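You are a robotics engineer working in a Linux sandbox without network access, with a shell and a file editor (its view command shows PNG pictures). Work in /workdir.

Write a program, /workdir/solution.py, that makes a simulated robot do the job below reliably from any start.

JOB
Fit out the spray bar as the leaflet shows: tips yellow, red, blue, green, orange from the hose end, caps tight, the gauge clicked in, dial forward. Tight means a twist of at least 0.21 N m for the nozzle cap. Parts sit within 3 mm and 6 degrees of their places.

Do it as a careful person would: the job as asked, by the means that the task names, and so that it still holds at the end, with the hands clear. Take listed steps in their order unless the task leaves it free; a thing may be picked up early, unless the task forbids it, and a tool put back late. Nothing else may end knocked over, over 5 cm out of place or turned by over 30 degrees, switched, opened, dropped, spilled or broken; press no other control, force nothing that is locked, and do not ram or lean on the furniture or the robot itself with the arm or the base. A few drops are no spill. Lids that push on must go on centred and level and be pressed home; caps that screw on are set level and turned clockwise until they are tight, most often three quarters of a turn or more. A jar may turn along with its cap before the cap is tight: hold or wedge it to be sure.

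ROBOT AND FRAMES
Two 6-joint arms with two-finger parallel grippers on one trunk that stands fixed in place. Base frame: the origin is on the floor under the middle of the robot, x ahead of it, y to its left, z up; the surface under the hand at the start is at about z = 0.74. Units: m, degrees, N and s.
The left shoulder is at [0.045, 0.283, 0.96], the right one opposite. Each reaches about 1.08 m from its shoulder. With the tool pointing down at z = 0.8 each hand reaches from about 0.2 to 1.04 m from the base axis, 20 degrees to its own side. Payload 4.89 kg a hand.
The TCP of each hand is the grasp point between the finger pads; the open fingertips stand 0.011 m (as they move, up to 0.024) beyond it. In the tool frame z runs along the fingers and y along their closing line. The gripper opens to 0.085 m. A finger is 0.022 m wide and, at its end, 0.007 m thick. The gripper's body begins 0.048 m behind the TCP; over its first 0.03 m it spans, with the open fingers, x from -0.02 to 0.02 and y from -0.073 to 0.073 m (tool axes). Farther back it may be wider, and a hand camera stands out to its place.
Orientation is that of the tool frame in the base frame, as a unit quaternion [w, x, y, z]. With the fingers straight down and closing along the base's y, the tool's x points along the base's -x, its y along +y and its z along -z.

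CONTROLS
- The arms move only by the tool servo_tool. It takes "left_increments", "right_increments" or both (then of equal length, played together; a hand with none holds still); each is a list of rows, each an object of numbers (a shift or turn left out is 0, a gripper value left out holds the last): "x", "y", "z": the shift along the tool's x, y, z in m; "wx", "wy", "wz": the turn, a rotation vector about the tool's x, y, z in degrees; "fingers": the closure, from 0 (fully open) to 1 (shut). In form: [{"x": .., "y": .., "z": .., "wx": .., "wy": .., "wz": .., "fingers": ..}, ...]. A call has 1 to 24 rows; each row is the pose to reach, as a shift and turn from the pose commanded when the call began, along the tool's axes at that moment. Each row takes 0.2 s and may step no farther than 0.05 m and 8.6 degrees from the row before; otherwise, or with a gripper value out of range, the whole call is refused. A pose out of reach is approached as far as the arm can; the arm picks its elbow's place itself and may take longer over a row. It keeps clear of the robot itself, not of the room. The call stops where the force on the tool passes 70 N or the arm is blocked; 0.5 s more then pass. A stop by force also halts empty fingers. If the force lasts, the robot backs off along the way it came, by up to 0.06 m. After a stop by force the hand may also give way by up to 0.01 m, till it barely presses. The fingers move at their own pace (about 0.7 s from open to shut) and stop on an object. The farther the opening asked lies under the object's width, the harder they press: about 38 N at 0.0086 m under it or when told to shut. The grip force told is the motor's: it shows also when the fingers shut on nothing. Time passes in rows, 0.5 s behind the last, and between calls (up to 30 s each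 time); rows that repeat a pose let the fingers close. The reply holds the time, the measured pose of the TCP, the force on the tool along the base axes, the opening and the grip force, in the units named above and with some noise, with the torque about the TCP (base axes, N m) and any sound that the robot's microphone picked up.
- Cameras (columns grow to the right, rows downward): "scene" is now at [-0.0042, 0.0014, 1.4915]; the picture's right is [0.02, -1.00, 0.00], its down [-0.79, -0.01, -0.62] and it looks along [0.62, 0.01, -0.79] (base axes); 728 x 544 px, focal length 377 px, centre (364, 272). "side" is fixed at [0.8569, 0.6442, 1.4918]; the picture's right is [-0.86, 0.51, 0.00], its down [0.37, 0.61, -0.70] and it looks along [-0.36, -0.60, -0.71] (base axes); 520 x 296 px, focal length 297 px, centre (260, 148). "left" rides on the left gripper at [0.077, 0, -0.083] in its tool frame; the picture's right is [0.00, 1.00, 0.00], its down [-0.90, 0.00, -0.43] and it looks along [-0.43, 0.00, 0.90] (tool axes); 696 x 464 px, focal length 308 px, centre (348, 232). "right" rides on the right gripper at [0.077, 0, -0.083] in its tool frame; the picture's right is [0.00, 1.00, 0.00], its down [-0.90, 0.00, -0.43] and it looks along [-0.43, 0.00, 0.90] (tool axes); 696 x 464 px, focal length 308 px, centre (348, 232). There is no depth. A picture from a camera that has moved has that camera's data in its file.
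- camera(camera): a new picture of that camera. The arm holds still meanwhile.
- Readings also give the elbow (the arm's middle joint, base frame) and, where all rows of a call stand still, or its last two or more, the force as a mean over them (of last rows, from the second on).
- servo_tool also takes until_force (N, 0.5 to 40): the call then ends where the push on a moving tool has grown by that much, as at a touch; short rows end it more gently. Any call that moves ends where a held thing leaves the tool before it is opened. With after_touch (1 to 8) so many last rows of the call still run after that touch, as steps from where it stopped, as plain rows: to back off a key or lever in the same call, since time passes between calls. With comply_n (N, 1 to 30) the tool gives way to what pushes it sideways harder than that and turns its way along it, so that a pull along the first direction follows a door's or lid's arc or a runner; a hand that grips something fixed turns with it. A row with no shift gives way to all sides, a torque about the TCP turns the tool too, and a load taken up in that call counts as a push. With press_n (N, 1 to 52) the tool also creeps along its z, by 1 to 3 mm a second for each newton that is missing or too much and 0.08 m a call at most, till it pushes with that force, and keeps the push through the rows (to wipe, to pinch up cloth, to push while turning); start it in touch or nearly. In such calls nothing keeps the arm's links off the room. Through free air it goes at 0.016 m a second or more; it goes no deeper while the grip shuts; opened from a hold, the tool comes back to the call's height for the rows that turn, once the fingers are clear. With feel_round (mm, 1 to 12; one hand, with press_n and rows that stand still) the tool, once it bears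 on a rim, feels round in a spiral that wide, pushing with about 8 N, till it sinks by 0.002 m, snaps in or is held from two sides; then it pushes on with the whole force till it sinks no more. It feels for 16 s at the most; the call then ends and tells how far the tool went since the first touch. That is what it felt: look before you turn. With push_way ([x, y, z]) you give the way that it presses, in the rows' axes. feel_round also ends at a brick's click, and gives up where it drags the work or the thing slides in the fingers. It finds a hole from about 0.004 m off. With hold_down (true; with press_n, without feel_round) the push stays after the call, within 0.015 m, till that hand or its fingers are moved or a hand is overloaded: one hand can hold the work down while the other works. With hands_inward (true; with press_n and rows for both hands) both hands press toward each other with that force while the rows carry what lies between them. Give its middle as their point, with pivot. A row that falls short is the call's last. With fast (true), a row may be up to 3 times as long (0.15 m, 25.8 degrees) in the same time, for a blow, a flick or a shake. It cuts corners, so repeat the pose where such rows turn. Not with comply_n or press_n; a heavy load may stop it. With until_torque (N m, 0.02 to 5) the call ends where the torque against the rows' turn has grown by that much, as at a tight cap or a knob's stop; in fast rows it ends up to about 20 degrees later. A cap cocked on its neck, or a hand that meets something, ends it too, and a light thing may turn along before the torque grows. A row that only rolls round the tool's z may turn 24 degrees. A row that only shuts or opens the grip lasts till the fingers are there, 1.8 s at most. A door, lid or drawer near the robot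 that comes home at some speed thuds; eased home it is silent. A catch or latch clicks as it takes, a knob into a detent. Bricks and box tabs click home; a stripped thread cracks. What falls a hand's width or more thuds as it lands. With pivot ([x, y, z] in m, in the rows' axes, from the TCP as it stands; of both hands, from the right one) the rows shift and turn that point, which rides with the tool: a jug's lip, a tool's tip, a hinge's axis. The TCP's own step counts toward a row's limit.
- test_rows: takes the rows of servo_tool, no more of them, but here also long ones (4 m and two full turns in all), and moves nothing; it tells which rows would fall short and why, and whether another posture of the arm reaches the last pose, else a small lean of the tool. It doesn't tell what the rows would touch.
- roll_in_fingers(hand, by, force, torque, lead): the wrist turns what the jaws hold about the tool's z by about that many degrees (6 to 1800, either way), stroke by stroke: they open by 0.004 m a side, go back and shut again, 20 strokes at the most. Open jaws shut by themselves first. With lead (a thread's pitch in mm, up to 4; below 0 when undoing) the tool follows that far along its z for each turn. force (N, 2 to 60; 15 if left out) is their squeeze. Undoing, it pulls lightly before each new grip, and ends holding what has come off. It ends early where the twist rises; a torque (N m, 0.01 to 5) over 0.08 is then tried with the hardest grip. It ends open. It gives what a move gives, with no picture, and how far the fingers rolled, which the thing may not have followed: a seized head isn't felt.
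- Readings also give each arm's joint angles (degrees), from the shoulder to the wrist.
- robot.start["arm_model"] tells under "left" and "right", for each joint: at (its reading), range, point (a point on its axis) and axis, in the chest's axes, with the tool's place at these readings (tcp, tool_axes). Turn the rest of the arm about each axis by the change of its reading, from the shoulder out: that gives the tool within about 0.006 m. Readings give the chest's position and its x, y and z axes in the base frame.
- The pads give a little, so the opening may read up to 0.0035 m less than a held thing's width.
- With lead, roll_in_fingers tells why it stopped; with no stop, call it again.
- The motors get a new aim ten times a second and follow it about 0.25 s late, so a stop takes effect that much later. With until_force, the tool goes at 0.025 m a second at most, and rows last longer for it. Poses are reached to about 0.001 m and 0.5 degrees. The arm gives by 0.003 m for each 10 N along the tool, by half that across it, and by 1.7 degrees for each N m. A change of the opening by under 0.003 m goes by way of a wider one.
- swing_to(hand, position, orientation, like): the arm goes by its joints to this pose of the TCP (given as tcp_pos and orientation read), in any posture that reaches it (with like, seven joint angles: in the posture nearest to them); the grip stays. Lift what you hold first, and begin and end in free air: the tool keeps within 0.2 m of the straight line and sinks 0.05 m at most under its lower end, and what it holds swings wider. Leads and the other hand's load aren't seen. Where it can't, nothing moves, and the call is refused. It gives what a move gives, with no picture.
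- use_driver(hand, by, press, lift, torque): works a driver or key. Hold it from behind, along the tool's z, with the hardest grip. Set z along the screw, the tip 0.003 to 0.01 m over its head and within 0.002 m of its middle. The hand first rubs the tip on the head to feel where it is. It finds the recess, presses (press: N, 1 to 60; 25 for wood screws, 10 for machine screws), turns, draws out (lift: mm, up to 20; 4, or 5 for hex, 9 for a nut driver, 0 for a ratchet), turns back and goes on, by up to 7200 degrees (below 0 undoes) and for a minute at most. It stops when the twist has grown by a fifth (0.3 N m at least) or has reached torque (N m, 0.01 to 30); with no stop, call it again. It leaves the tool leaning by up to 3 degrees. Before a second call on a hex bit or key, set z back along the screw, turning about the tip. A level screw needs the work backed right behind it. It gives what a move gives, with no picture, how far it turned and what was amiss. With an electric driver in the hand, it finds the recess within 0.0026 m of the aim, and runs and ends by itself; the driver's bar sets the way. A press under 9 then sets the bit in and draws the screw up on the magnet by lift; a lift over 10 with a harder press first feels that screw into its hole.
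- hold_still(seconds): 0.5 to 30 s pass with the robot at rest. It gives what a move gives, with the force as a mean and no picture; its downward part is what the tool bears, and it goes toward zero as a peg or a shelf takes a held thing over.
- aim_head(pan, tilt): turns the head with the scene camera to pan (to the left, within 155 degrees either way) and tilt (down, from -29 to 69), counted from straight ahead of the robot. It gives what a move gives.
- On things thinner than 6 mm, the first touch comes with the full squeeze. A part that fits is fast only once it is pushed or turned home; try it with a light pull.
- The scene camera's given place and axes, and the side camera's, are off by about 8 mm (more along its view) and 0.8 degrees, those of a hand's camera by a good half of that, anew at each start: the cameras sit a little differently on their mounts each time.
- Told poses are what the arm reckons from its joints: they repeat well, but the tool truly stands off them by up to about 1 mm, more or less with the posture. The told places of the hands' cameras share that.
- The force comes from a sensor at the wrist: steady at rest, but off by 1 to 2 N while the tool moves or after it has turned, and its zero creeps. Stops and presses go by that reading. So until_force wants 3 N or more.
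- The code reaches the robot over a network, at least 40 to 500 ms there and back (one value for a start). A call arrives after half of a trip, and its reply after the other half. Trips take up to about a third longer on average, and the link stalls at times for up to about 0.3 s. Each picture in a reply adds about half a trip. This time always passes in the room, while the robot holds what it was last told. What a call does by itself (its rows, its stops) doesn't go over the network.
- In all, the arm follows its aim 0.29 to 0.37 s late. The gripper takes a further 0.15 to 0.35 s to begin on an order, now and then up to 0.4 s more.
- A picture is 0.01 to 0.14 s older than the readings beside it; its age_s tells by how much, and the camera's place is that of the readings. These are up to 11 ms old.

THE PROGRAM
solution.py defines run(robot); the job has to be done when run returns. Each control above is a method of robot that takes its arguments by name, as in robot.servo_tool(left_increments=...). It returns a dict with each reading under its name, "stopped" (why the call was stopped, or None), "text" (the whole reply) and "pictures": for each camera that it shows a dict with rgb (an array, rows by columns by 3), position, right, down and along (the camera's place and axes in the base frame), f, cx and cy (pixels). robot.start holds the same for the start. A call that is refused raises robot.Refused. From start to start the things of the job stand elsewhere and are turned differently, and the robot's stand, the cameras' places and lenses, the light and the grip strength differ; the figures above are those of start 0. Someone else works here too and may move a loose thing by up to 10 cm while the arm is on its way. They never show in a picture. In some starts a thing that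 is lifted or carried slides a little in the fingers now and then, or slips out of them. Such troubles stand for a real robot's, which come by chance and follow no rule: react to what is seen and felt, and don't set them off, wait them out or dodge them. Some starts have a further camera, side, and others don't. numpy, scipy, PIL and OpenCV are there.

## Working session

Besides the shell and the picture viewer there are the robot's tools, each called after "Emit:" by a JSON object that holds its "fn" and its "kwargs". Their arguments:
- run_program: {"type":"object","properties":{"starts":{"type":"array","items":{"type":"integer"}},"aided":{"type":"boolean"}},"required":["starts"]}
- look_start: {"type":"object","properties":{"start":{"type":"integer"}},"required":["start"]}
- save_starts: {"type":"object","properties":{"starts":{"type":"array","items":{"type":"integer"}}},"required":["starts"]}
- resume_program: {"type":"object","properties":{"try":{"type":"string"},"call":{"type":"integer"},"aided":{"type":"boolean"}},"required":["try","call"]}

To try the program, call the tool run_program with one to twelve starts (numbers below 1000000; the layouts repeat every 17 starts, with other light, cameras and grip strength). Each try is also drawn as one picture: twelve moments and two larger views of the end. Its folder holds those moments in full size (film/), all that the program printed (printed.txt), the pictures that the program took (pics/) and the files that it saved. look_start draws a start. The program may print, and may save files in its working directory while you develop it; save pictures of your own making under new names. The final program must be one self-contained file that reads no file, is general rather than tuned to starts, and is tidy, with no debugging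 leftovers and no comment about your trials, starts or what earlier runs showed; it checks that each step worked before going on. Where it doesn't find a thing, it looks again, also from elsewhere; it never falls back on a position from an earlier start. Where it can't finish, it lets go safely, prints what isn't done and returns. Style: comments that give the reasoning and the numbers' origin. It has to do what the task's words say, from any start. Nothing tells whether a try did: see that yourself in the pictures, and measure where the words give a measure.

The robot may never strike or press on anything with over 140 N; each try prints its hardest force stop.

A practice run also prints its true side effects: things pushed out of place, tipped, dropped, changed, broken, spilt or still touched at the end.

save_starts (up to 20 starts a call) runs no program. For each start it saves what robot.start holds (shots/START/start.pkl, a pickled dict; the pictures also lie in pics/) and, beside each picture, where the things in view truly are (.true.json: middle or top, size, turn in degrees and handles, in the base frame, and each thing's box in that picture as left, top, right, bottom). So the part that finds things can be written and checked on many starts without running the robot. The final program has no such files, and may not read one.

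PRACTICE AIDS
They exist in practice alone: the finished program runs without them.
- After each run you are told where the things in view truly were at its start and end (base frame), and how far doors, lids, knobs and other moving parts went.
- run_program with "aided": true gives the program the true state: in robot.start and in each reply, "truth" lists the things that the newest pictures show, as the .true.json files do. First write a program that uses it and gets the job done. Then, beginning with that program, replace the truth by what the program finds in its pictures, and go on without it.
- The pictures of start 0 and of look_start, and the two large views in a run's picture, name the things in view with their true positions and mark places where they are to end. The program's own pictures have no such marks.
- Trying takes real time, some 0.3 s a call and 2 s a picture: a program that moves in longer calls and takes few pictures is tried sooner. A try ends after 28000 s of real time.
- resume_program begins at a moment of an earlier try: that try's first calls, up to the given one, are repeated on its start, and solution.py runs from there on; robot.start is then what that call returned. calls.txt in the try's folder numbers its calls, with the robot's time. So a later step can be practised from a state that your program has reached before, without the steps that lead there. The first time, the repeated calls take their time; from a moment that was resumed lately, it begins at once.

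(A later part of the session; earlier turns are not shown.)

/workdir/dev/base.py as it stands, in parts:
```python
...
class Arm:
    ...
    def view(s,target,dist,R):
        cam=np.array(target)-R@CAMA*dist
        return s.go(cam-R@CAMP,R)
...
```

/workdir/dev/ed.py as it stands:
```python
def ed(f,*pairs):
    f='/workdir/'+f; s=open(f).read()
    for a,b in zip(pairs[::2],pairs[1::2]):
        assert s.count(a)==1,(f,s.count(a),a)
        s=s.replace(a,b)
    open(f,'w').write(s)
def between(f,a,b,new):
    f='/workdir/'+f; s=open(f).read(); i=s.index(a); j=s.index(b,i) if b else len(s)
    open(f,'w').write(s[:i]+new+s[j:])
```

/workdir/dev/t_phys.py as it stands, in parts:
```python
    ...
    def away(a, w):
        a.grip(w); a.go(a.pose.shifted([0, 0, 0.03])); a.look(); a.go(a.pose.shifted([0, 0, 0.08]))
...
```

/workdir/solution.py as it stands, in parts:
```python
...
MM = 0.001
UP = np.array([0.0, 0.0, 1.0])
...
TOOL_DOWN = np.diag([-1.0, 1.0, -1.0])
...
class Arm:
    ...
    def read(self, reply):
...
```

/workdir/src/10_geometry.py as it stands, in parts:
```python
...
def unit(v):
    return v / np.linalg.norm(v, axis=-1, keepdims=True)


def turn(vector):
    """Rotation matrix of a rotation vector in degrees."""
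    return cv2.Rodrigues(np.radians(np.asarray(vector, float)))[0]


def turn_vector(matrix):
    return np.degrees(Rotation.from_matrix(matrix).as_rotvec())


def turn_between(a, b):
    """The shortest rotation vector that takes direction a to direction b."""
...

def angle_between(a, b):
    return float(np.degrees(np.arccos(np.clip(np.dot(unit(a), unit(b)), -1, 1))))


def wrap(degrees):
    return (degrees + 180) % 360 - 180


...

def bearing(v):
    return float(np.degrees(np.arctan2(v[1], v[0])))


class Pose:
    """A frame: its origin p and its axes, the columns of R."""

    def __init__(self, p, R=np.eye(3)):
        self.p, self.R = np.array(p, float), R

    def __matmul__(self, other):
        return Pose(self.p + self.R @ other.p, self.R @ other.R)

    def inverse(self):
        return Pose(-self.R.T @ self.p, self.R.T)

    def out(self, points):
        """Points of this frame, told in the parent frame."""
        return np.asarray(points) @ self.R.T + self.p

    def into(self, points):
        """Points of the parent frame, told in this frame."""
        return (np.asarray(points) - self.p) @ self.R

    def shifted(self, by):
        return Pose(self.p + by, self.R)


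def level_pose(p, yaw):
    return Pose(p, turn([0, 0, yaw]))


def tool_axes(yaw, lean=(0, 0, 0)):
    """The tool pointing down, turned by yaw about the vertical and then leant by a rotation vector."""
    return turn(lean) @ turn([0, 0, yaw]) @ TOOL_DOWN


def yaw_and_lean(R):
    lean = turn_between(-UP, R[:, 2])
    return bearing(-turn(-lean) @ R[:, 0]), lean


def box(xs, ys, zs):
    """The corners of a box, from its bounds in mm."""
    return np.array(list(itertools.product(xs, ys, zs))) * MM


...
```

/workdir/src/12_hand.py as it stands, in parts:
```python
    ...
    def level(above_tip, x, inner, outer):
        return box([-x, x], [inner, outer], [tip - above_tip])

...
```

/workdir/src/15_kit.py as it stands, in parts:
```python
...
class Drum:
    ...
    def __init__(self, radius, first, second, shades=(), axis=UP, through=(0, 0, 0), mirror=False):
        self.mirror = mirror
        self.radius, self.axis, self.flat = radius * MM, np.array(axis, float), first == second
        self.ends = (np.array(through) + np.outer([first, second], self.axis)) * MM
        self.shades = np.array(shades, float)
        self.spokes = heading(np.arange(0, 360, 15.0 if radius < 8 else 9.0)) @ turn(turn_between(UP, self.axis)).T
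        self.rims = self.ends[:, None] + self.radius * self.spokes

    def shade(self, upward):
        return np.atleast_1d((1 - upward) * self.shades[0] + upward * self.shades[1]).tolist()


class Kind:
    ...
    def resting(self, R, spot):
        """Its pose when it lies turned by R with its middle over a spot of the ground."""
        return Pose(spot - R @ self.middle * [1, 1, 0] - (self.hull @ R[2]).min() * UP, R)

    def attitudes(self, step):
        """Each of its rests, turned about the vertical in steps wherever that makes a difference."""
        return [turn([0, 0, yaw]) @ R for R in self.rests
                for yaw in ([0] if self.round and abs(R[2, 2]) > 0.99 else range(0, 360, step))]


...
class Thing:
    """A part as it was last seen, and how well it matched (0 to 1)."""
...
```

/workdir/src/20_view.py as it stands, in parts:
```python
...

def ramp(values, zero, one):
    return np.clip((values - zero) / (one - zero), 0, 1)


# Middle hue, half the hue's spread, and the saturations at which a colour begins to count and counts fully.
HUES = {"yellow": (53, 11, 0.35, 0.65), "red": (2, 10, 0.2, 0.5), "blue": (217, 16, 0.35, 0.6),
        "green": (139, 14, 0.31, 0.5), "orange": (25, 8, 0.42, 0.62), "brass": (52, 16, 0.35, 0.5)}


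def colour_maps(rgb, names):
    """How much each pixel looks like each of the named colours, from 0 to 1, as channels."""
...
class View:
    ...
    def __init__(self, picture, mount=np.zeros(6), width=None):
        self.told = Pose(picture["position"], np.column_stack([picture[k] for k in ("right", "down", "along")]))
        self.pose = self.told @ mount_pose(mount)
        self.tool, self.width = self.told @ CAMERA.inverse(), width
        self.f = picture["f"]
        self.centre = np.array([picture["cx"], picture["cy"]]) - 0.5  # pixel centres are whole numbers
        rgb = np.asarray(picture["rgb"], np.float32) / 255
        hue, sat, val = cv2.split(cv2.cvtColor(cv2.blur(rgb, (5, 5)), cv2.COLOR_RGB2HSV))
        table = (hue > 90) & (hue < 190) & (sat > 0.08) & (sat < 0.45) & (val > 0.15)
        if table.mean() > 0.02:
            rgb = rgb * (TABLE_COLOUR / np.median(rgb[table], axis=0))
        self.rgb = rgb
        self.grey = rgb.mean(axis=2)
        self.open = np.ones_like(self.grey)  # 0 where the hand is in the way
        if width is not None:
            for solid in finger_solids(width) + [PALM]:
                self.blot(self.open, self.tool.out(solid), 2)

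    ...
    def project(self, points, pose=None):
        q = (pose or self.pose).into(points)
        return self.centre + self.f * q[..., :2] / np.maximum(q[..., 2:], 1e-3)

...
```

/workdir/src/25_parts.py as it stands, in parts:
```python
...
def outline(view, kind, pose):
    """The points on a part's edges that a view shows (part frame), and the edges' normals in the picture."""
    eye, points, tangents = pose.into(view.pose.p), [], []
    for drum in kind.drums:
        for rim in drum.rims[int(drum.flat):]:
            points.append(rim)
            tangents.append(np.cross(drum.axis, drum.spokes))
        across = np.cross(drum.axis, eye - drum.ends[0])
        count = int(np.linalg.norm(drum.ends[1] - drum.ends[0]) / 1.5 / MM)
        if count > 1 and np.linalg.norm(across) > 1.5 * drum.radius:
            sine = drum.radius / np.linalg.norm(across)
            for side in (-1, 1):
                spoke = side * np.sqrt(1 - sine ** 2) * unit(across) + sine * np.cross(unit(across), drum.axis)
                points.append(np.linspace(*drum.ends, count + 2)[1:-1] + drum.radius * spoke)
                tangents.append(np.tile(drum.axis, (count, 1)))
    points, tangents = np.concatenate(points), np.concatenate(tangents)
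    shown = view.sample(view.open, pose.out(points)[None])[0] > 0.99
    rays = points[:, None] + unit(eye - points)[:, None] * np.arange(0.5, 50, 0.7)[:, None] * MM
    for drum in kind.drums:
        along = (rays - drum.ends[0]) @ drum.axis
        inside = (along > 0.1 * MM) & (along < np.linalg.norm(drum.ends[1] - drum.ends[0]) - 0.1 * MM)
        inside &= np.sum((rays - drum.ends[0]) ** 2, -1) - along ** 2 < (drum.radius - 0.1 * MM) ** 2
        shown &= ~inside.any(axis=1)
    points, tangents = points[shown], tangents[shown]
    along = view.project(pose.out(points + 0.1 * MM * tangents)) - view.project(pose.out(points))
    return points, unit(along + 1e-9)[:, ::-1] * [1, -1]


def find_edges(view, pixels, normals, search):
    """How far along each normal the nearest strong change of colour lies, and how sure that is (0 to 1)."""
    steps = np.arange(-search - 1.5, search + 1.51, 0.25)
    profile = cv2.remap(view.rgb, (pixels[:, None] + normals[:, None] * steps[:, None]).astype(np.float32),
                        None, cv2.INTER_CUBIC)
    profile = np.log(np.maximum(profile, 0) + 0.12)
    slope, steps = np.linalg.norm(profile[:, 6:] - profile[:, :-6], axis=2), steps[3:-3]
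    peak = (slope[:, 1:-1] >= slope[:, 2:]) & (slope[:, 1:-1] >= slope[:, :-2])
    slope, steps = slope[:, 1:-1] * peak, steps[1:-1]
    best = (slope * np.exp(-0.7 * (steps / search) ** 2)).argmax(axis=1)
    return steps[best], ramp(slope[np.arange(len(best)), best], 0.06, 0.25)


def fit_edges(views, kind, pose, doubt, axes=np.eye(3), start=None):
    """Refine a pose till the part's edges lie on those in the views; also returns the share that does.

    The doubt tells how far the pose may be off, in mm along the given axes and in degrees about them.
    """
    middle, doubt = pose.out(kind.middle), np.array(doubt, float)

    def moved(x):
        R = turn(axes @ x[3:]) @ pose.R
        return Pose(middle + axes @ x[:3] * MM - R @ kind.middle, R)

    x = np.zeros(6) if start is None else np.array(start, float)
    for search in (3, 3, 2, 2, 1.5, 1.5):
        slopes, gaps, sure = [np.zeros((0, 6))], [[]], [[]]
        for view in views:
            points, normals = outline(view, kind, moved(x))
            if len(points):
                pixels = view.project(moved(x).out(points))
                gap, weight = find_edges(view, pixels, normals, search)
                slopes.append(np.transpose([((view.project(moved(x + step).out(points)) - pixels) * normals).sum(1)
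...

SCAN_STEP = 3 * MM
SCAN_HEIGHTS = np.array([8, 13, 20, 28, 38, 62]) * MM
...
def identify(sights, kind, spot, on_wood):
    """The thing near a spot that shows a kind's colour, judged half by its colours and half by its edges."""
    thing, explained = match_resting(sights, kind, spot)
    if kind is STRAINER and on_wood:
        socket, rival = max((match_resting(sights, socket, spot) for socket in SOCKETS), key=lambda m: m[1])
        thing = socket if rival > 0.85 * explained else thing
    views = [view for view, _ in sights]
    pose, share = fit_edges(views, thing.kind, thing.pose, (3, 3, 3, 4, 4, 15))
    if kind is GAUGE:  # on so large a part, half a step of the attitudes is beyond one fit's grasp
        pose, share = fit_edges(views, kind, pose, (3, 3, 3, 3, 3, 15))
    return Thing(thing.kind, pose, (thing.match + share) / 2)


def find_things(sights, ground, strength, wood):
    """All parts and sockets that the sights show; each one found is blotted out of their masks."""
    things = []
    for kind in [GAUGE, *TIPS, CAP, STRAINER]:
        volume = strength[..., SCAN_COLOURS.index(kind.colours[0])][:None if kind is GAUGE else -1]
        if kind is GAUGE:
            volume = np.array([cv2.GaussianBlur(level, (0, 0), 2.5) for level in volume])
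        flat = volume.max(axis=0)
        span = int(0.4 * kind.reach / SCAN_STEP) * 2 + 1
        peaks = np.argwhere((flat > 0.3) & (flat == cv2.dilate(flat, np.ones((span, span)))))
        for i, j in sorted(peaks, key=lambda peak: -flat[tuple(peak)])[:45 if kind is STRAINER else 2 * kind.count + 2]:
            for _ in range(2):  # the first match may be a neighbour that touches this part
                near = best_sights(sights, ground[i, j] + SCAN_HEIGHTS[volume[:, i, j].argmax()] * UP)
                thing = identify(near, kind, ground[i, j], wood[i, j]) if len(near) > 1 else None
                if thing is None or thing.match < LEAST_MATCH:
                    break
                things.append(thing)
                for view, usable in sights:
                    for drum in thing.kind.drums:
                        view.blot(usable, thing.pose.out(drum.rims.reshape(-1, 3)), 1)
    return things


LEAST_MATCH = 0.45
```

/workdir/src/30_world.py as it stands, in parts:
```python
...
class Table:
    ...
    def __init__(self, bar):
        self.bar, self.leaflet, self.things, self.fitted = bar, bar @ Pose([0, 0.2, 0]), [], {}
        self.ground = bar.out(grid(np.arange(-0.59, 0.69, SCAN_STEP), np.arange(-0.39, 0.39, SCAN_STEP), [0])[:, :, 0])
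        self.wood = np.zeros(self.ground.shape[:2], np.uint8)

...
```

View /workdir/dev/sheet.png

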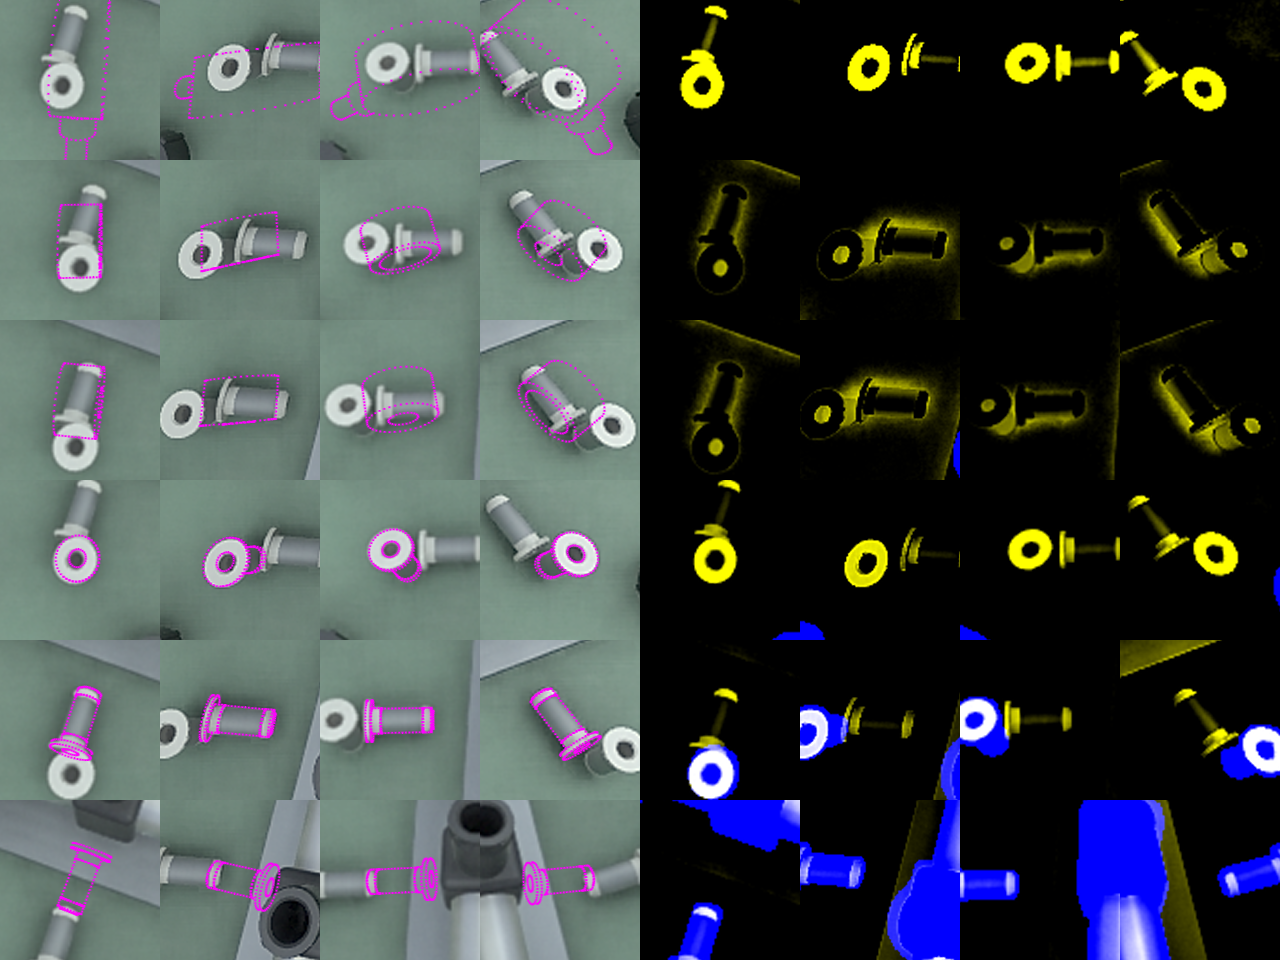

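```bash
cd /workdir && cat > build.sh <<'E'
#!/bin/bash
# ./build.sh            final build (lines marked #DEV are left out)
# ./build.sh tail.py    development build
cd /workdir; python3 - "$@" <<'P'
import sys,glob
s='\n\n\n'.join(open(f).read().strip('\n') for f in sorted(glob.glob('src/*.py'))+sys.argv[1:])+'\n'
if not sys.argv[1:]: s=''.join(l for l in s.splitlines(True) if '#DEV' not in l)
open('solution.py','w').write(s)
P
python3 -c "import solution"
E
python3 - <<'P'
exec(open('/workdir/dev/ed.py').read())
between('src/10_geometry.py','def turn(','def turn_vector','''def turn(vector):
    """The rotation matrix of a rotation vector in degrees, or those of an array of them."""
    vector = np.radians(np.asarray(vector, float))
    if vector.ndim == 1:
        return cv2.Rodrigues(vector)[0]
    return Rotation.from_rotvec(vector.reshape(-1, 3)).as_matrix().reshape(*vector.shape, 3)


''')
between('src/10_geometry.py','def angle_between','def wrap','''def angle_between(a, b):
    return np.degrees(np.arccos(np.clip(np.sum(unit(a) * unit(b), axis=-1), -1, 1)))


''')
between('src/10_geometry.py','def bearing','def yaw_and_lean','''def bearing(v):
    return np.degrees(np.arctan2(v[..., 1], v[..., 0]))


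class Pose:
    """A frame, or an array of frames: the origin p and the axes, which are the columns of R."""

    def __init__(self, p, R=np.eye(3)):
        self.p, self.R = np.array(p, float), R
        if self.p.shape[:-1] != R.shape[:-2]:
            shape = np.broadcast_shapes(self.p.shape[:-1], R.shape[:-2])
            self.p, self.R = np.broadcast_to(self.p, (*shape, 3)), np.broadcast_to(R, (*shape, 3, 3))

    def __matmul__(self, other):
        return Pose(self.p + (self.R @ other.p[..., None])[..., 0], self.R @ other.R)

    def __getitem__(self, index):
        return Pose(self.p[index], self.R[index])

    def inverse(self):
        return Pose(-(self.p[..., None, :] @ self.R)[..., 0, :], self.R.swapaxes(-1, -2))

    def out(self, points):
        """Points of this frame, told in the parent frame."""
        return np.asarray(points) @ self.R.swapaxes(-1, -2) + (self.p if self.p.ndim == 1 else self.p[..., None, :])

    def into(self, points):
        """Points of the parent frame, told in this frame."""
        return (np.asarray(points) - self.p) @ self.R

    def shifted(self, by):
        return Pose(self.p + by, self.R)


def stacked(poses):
    return Pose([pose.p for pose in poses], np.array([pose.R for pose in poses]))


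def level_pose(p, yaw):
    return Pose(p, turn(np.multiply.outer(yaw, UP)))


def tool_axes(yaw, lean=(0, 0, 0)):
    """The tool pointing down, turned by yaw about the vertical and then leant by a rotation vector."""
    return turn(lean) @ turn(np.multiply.outer(yaw, UP)) @ TOOL_DOWN


''')
ed('src/10_geometry.py','def box(','''def ramp(values, zero, one):
    return np.clip((values - zero) / (one - zero), 0, 1)


def barred(condition):
    """A cost that rules out whatever meets the condition."""
    return np.where(condition, np.inf, 0.0)


def box(''')
ed('src/20_view.py','''def ramp(values, zero, one):
    return np.clip((values - zero) / (one - zero), 0, 1)


''','','''        self.grey = rgb.mean(axis=2)
''','''        self.grey = rgb.mean(axis=2)
        self.tones = np.log(rgb + 0.12)  # edges are about as strong in these in the shade as in the light
        self.grain = np.median(np.linalg.norm(self.tones[::4, 2::4] - self.tones[::4, :-2:4], axis=2))
''')
ed('src/15_kit.py','''    def shade(self''','''    def contains(self, points, radially, axially):
        """Whether points lie inside it once it is grown by these margins."""
        along = (points - self.ends[0]) @ self.axis
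        return ((along > -axially) & (along < self.length + axially)
                & (np.sum((points - self.ends[0]) ** 2, -1) - along ** 2 < (self.radius + radially) ** 2))

    def shade(self''','''        self.mirror = mirror
''','''        self.length, self.mirror = (second - first) * MM, mirror
''','''    def attitudes(self''','''    def squared(self, pose):
        """A round part's pose, spun about its axis so that its y is level."""
        axis = pose.R[:, 2]
        return Pose(pose.p, turn(bearing(axis) * UP) @ turn([0, angle_between(axis, UP), 0])) if self.round else pose

    def attitudes(self''')
ed('src/25_parts.py','''        along = (rays - drum.ends[0]) @ drum.axis
        inside = (along > 0.1 * MM) & (along < np.linalg.norm(drum.ends[1] - drum.ends[0]) - 0.1 * MM)
        inside &= np.sum((rays - drum.ends[0]) ** 2, -1) - along ** 2 < (drum.radius - 0.1 * MM) ** 2
        shown &= ~inside.any(axis=1)
''','''        shown &= ~drum.contains(rays, -0.1 * MM, -0.1 * MM).any(axis=1)
''','np.arange(0.5, 50, 0.7)','np.geomspace(0.5, 45, 20)','int(np.linalg.norm(drum.ends[1] - drum.ends[0]) / 1.5 / MM)','int(drum.length / 1.5 / MM)',
'cv2.remap(view.rgb, (pixels','cv2.remap(view.tones, (pixels','''    profile = np.log(np.maximum(profile, 0) + 0.12)
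''','','ramp(slope[np.arange(len(best)), best], 0.06, 0.25)','ramp(slope[np.arange(len(best)), best] - 1.5 * view.grain, 0.02, 0.16)',
'def fit_edges(views, kind, pose, doubt, axes=np.eye(3), start=None):','''def edge_scores(view, kind, pose, shifts):
    """For each shift of a part, how well its edges then lie on changes of colour in a view (0 to 1)."""
    points, normals = outline(view, kind, pose)
    if not len(points):
        return np.zeros(len(shifts))
    pixels = view.project(pose.out(points) + shifts[:, None])
    sides = [cv2.remap(view.tones, (pixels + side * normals).astype(np.float32), None, cv2.INTER_LINEAR)
             for side in (-1, 1)]
    return np.tanh(np.linalg.norm(sides[0] - sides[1], axis=2) / 0.4).sum(axis=1) / (len(points) + 10)


def fit_edges(views, kind, pose, doubt, axes=np.eye(3)):''','x = np.zeros(6) if start is None else np.array(start, float)','x = np.zeros(6)',
'''    return Thing(thing.kind, pose, (thing.match + share) / 2)
''','''    # A part that is all but in one of its rests is truly in it, and so with the height that it rests on.
    pose = thing.kind.squared(pose)
    rest = min(thing.kind.rests, key=lambda R: angle_between(R[2], pose.R[2]))
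    if angle_between(rest[2], pose.R[2]) < 5.5:
        raised = pose.out(thing.kind.hull)[:, 2].min() - spot[2]
        support = SUPPORTS[np.abs(SUPPORTS - raised).argmin()]
        known = raised < 0 or abs(raised - support) < 2.5 * MM
        under = np.r_[pose.out(thing.kind.middle)[:2], spot[2] + (support if known else raised)]
        pose = thing.kind.resting(pose.R @ turn(turn_between(rest[2], pose.R[2])), under)
        pose = thing.kind.squared(fit_edges(views, thing.kind, pose, (3, 3, 0.1 if known else 3, 0.1, 0.1, 15))[0])
    return Thing(thing.kind, pose, (thing.match + share) / 2)
''','''        span = int(0.4''','''        # What runs on along the bar for longer than any part, as its plate does, is taken away.
        flat = cv2.morphologyEx(flat, cv2.MORPH_TOPHAT, np.ones((int(3.5 * kind.reach / SCAN_STEP) | 1, 1)))
        span = int(0.4''','(flat > 0.3)','(flat > 0.2)','''

LEAST_MATCH = 0.45
''','','SCAN_STEP = 3 * MM','''LEAST_MATCH = 0.5  # parts match by 0.6 or more, gleams and shadows by 0.5 or less
SUPPORTS = np.array([0, 5, 12, 17.5]) * MM  # the table, the bar's plate, a holder, a cap
SCAN_STEP = 3 * MM''')
ed('src/30_world.py','np.arange(-0.39, 0.39, SCAN_STEP)','np.arange(-0.375, 0.375, SCAN_STEP)')
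P
python3 dev/det.py 1 2 3 4 5 > dev/o1.txt & python3 dev/det.py 6 7 8 9 10 > dev/o2.txt; wait; cat dev/o1.txt dev/o2.txt | sed 's/sockets.*//'
```

```text
runs/008_start10 17.7 leaflet [0.081 0.182 0.   ] -86.7
blu 0.86/1 cap 0.77/2 cap 0.79/2 cap 0.82/2 cap 0.88/2 cap 0.91/1 gau 0.67/1 dy3 gre 0.69/2 ora 0.82/1 red 0.83/1 str 0.70/1T82 str 0.77/1 str 0.84/2 str 0.85/1 str 0.88/1 yel 0.78/1
   extra: [('strainer', 0.52, [-52, -108, 7])] 
runs/008_start11 17.2 leaflet [0.07  0.214 0.   ] -89.5
blu 0.88/1 cap 0.84/1 cap 0.87/1 cap 0.87/1 cap 0.89/1 cap 0.90/1 gau 0.73/1 dy-1 gre 0.84/1 ora 0.83/0 red 0.84/0 str 0.89/0 str 0.90/0 str 0.90/1 str 0.91/0 str 0.91/1 yel 0.83/0T180
   extra: [] 
runs/008_start13 17.0 leaflet [0.025 0.204 0.   ] -90.4
blu 0.82/1T102 cap 0.83/2 cap 0.83/2 cap 0.84/1 cap 0.84/2 cap 0.84/2 gau 0.75/2 dy1 gre 0.83/1 ora 0.74/2 red 0.76/1 str 0.80/2 str 0.82/1 str 0.88/1 str 0.89/1 str 0.92/1 yel 0.79/2
   extra: [] 
runs/008_start16 16.8 leaflet [0.003 0.169 0.   ] -82.0
blu 0.83/1 cap 0.85/1 cap 0.86/2 cap 0.87/2 cap 0.89/1 cap 0.90/1 gau 0.79/1 dy-0 gre 0.84/1 ora 0.78/1 red 0.84/2 str 0.87/1 str 0.88/1 str 0.88/1 str 0.89/2 str 0.91/1 yel 0.77/1
   extra: [] 
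runs/008_start19 13.7 leaflet [-0.049  0.177  0.   ] -92.0
blu 0.85/1 cap 0.77/1 cap 0.80/1 cap 0.83/1 cap 0.84/1 cap 0.86/1 gau 0.88/1T90 gre 0.80/1 ora 0.79/1 red 0.84/1 str 0.86/1 str 0.89/0 str 0.89/1 str 0.89/1 str 0.90/1 yel 0.79/1
   extra: [] 
runs/008_start21 17.9 leaflet [0.077 0.195 0.   ] -95.5
blu 0.85/1 cap 0.84/2 cap 0.85/2 cap 0.87/2 cap 0.88/2 cap 0.90/1 gau 0.67/1 dy-1 gre 0.78/2 ora 0.77/1 red 0.85/2 str 0.77/2T82 str 0.82/1T82 str 0.83/1 str 0.89/2 str 0.90/2 yel 0.79/1
   extra: [] 
runs/008_start3 21.0 leaflet [0.007 0.15  0.   ] -88.9
blu 0.80/1 cap 0.81/1 cap 0.81/2 cap 0.84/1 cap 0.87/1 cap 0.88/1 gau 0.78/1 dy2 gre 0.72/1 ora 0.80/1 red 0.81/1 str 0.75/1 str 0.75/1T83 str 0.89/1 str 0.92/1 str 0.92/2 yel 0.80/1
   extra: [] 
runs/008_start5 17.8 leaflet [0.112 0.151 0.   ] -97.4
blu 0.88/0T31 cap 0.80/1 cap 0.83/1 cap 0.90/1 cap 0.90/2 cap 0.93/2 gau 0.76/1 dy-0 gre 0.79/1 ora 0.79/1 red 0.86/2 str 0.84/1 str 0.89/1 str 0.89/2 str 0.90/1 str 0.91/1 yel 0.80/1
   extra: [] 
runs/008_start8 13.7 leaflet [0.093 0.182 0.   ] -87.5
blu 0.73/1T102 cap 0.81/1 cap 0.82/1 cap 0.83/2 cap 0.85/1 cap 0.88/2 gau 0.74/1 dy1 gre 0.70/1 ora 0.82/1 red 0.85/1 str 0.74/1 str 0.81/1 str 0.86/2 str 0.87/1 str 0.87/1 yel 0.81/1
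   extra: [] 
runs/008_start9 15.8 leaflet [0.009 0.19  0.   ] -91.4
blu 0.87/1 cap 0.86/1 cap 0.86/2 cap 0.88/1 cap 0.88/1 cap 0.89/2 gau 0.78/1 dy0 gre 0.85/1 ora 0.87/1 red 0.87/1 str 0.87/1 str 0.88/1 str 0.88/1 str 0.90/1 str 0.90/1 yel 0.81/1
   extra: [] 
```

```bash
cd /workdir; ls; ls src dev runs; wc -l src/*; cat build.sh; cat src/00_head.py src/10_geometry.py src/12_hand.py
```

```text
build.sh
dev
pics
runs
shots
solution.py
src
start0
dev:
ba.py
barf.py
base.py
cal0.pkl
circ.py
det.py
ed.py
fitview.py
lay.py
o1.txt
o2.txt
off.py
sheet.png
sheet.py
t.py
t_cap.py
t_flip.py
t_phys.py
t_survey.py
t_tol.py

runs:
002_start0
003_start0
004_start0
005_start1
006_start0
006_start2
006_start4
007_start0
008_start10
008_start11
008_start12
008_start13
008_start16
008_start19
008_start21
008_start3
008_start5
008_start6
008_start8
008_start9
009_start1
010_start1
011_start1
012_start1
013_start1
014_start1
015_start1
016_start1
017_start1
018_start1

src:
00_head.py
10_geometry.py
12_hand.py
15_kit.py
20_view.py
22_bar.py
25_parts.py
30_world.py
40_arm.py
   26 src/00_head.py
  108 src/10_geometry.py
   21 src/12_hand.py
  101 src/15_kit.py
  113 src/20_view.py
  103 src/22_bar.py
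  251 src/25_parts.py
   76 src/30_world.py
   69 src/40_arm.py
  868 total
#!/bin/bash
# ./build.sh            final build (lines marked #DEV are left out)
# ./build.sh tail.py    development build
cd /workdir; python3 - "$@" <<'P'
import sys,glob
s='\n\n\n'.join(open(f).read().strip('\n') for f in sorted(glob.glob('src/*.py'))+sys.argv[1:])+'\n'
if not sys.argv[1:]: s=''.join(l for l in s.splitlines(True) if '#DEV' not in l)
open('solution.py','w').write(s)
P
python3 -c "import solution"
"""Fit out the spray bar."""
import itertools

import cv2
import numpy as np
from scipy.optimize import least_squares
from scipy.spatial.transform import Rotation

MM = 0.001
UP = np.array([0.0, 0.0, 1.0])
TABLE_Z = 0.74

# The hand, in its tool frame, from the robot's data sheet.
TOOL_DOWN = np.diag([-1.0, 1.0, -1.0])
CAMERA_AT = np.array([0.077, 0.0, -0.083])
FULL_OPENING = 0.085

# The bar's frame has its origin on the table under the middle neck, x from the hose end to the
# gauge end and y towards the leaflet. All sizes of the kit were triangulated with the hand cameras.
NECK_X = np.array([-130, -65, 0, 65, 130]) * MM
NECK_TOP = 81 * MM
COUPLER_X = 205 * MM
COUPLER_TOP = 66 * MM
BORES = np.array([[x, 0, NECK_TOP] for x in NECK_X] + [[COUPLER_X, 0, COUPLER_TOP]])
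BORE_RADIUS = 6.3 * MM
TABLE_COLOUR = np.float32([0.36, 0.47, 0.41])
# ---------------------------------------------------------------------------------------- geometry

def unit(v):
    return v / np.linalg.norm(v, axis=-1, keepdims=True)


def turn(vector):
    """The rotation matrix of a rotation vector in degrees, or those of an array of them."""
    vector = np.radians(np.asarray(vector, float))
    if vector.ndim == 1:
        return cv2.Rodrigues(vector)[0]
    return Rotation.from_rotvec(vector.reshape(-1, 3)).as_matrix().reshape(*vector.shape, 3)


def turn_vector(matrix):
    return np.degrees(Rotation.from_matrix(matrix).as_rotvec())


def turn_between(a, b):
    """The shortest rotation vector that takes direction a to direction b."""
    axis = np.cross(a, b)
    size = np.linalg.norm(axis)
    if size < 1e-9:
        axis = np.cross(a, np.eye(3)[np.argmin(np.abs(a))])
    return unit(axis) * np.degrees(np.arctan2(size, np.dot(a, b)))


def angle_between(a, b):
    return np.degrees(np.arccos(np.clip(np.sum(unit(a) * unit(b), axis=-1), -1, 1)))


def wrap(degrees):
    return (degrees + 180) % 360 - 180


def heading(degrees):
    a = np.radians(degrees)
    return np.stack([np.cos(a), np.sin(a), np.zeros_like(a)], -1)


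def bearing(v):
    return np.degrees(np.arctan2(v[..., 1], v[..., 0]))


class Pose:
    """A frame, or an array of frames: the origin p and the axes, which are the columns of R."""

    def __init__(self, p, R=np.eye(3)):
        self.p, self.R = np.array(p, float), R
        if self.p.shape[:-1] != R.shape[:-2]:
            shape = np.broadcast_shapes(self.p.shape[:-1], R.shape[:-2])
            self.p, self.R = np.broadcast_to(self.p, (*shape, 3)), np.broadcast_to(R, (*shape, 3, 3))

    def __matmul__(self, other):
        return Pose(self.p + (self.R @ other.p[..., None])[..., 0], self.R @ other.R)

    def __getitem__(self, index):
        return Pose(self.p[index], self.R[index])

    def inverse(self):
        return Pose(-(self.p[..., None, :] @ self.R)[..., 0, :], self.R.swapaxes(-1, -2))

    def out(self, points):
        """Points of this frame, told in the parent frame."""
        return np.asarray(points) @ self.R.swapaxes(-1, -2) + (self.p if self.p.ndim == 1 else self.p[..., None, :])

    def into(self, points):
        """Points of the parent frame, told in this frame."""
        return (np.asarray(points) - self.p) @ self.R

    def shifted(self, by):
        return Pose(self.p + by, self.R)


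def stacked(poses):
    return Pose([pose.p for pose in poses], np.array([pose.R for pose in poses]))


def level_pose(p, yaw):
    return Pose(p, turn(np.multiply.outer(yaw, UP)))


def tool_axes(yaw, lean=(0, 0, 0)):
    """The tool pointing down, turned by yaw about the vertical and then leant by a rotation vector."""
    return turn(lean) @ turn(np.multiply.outer(yaw, UP)) @ TOOL_DOWN


def yaw_and_lean(R):
    lean = turn_between(-UP, R[:, 2])
    return bearing(-turn(-lean) @ R[:, 0]), lean


def ramp(values, zero, one):
    return np.clip((values - zero) / (one - zero), 0, 1)


def barred(condition):
    """A cost that rules out whatever meets the condition."""
    return np.where(condition, np.inf, 0.0)


def box(xs, ys, zs):
    """The corners of a box, from its bounds in mm."""
    return np.array(list(itertools.product(xs, ys, zs))) * MM


def grid(*axes):
    return np.stack(np.meshgrid(*axes, indexing="ij"), -1)
# ---------------------------------------------------------------------------------------- the hand

CAMERA = Pose(CAMERA_AT, turn([0, -25.5, 0]) @ turn([0, 0, 90]))
PALM = box([-21, 21], [-40, 40], [-48, -95])


def fingertip(width):
    """How far the fingertips stand beyond the TCP: they swing on 57 mm links, from 11 to 24 mm."""
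    return np.sqrt(0.05715 ** 2 - (width / 2 - 0.0055) ** 2) - 0.0326


def finger_solids(width):
    """The corners of the convex pieces that make up both fingers, in the tool frame."""
    half, tip = width / 2 / MM, fingertip(width) / MM

    def level(above_tip, x, inner, outer):
        return box([-x, x], [inner, outer], [tip - above_tip])

    finger = np.r_[level(0, 11, half, half + 7.5), level(7, 11, half, half + 14), level(38, 11, half, half + 15)]
    linkage = np.r_[level(38, 20, half, half + 15), level(45, 20, half, half + 30), level(88, 20, 5, 66 + half / 5)]
    return [solid * [1, side, 1] for solid in (finger, linkage) for side in (-1, 1)]
```

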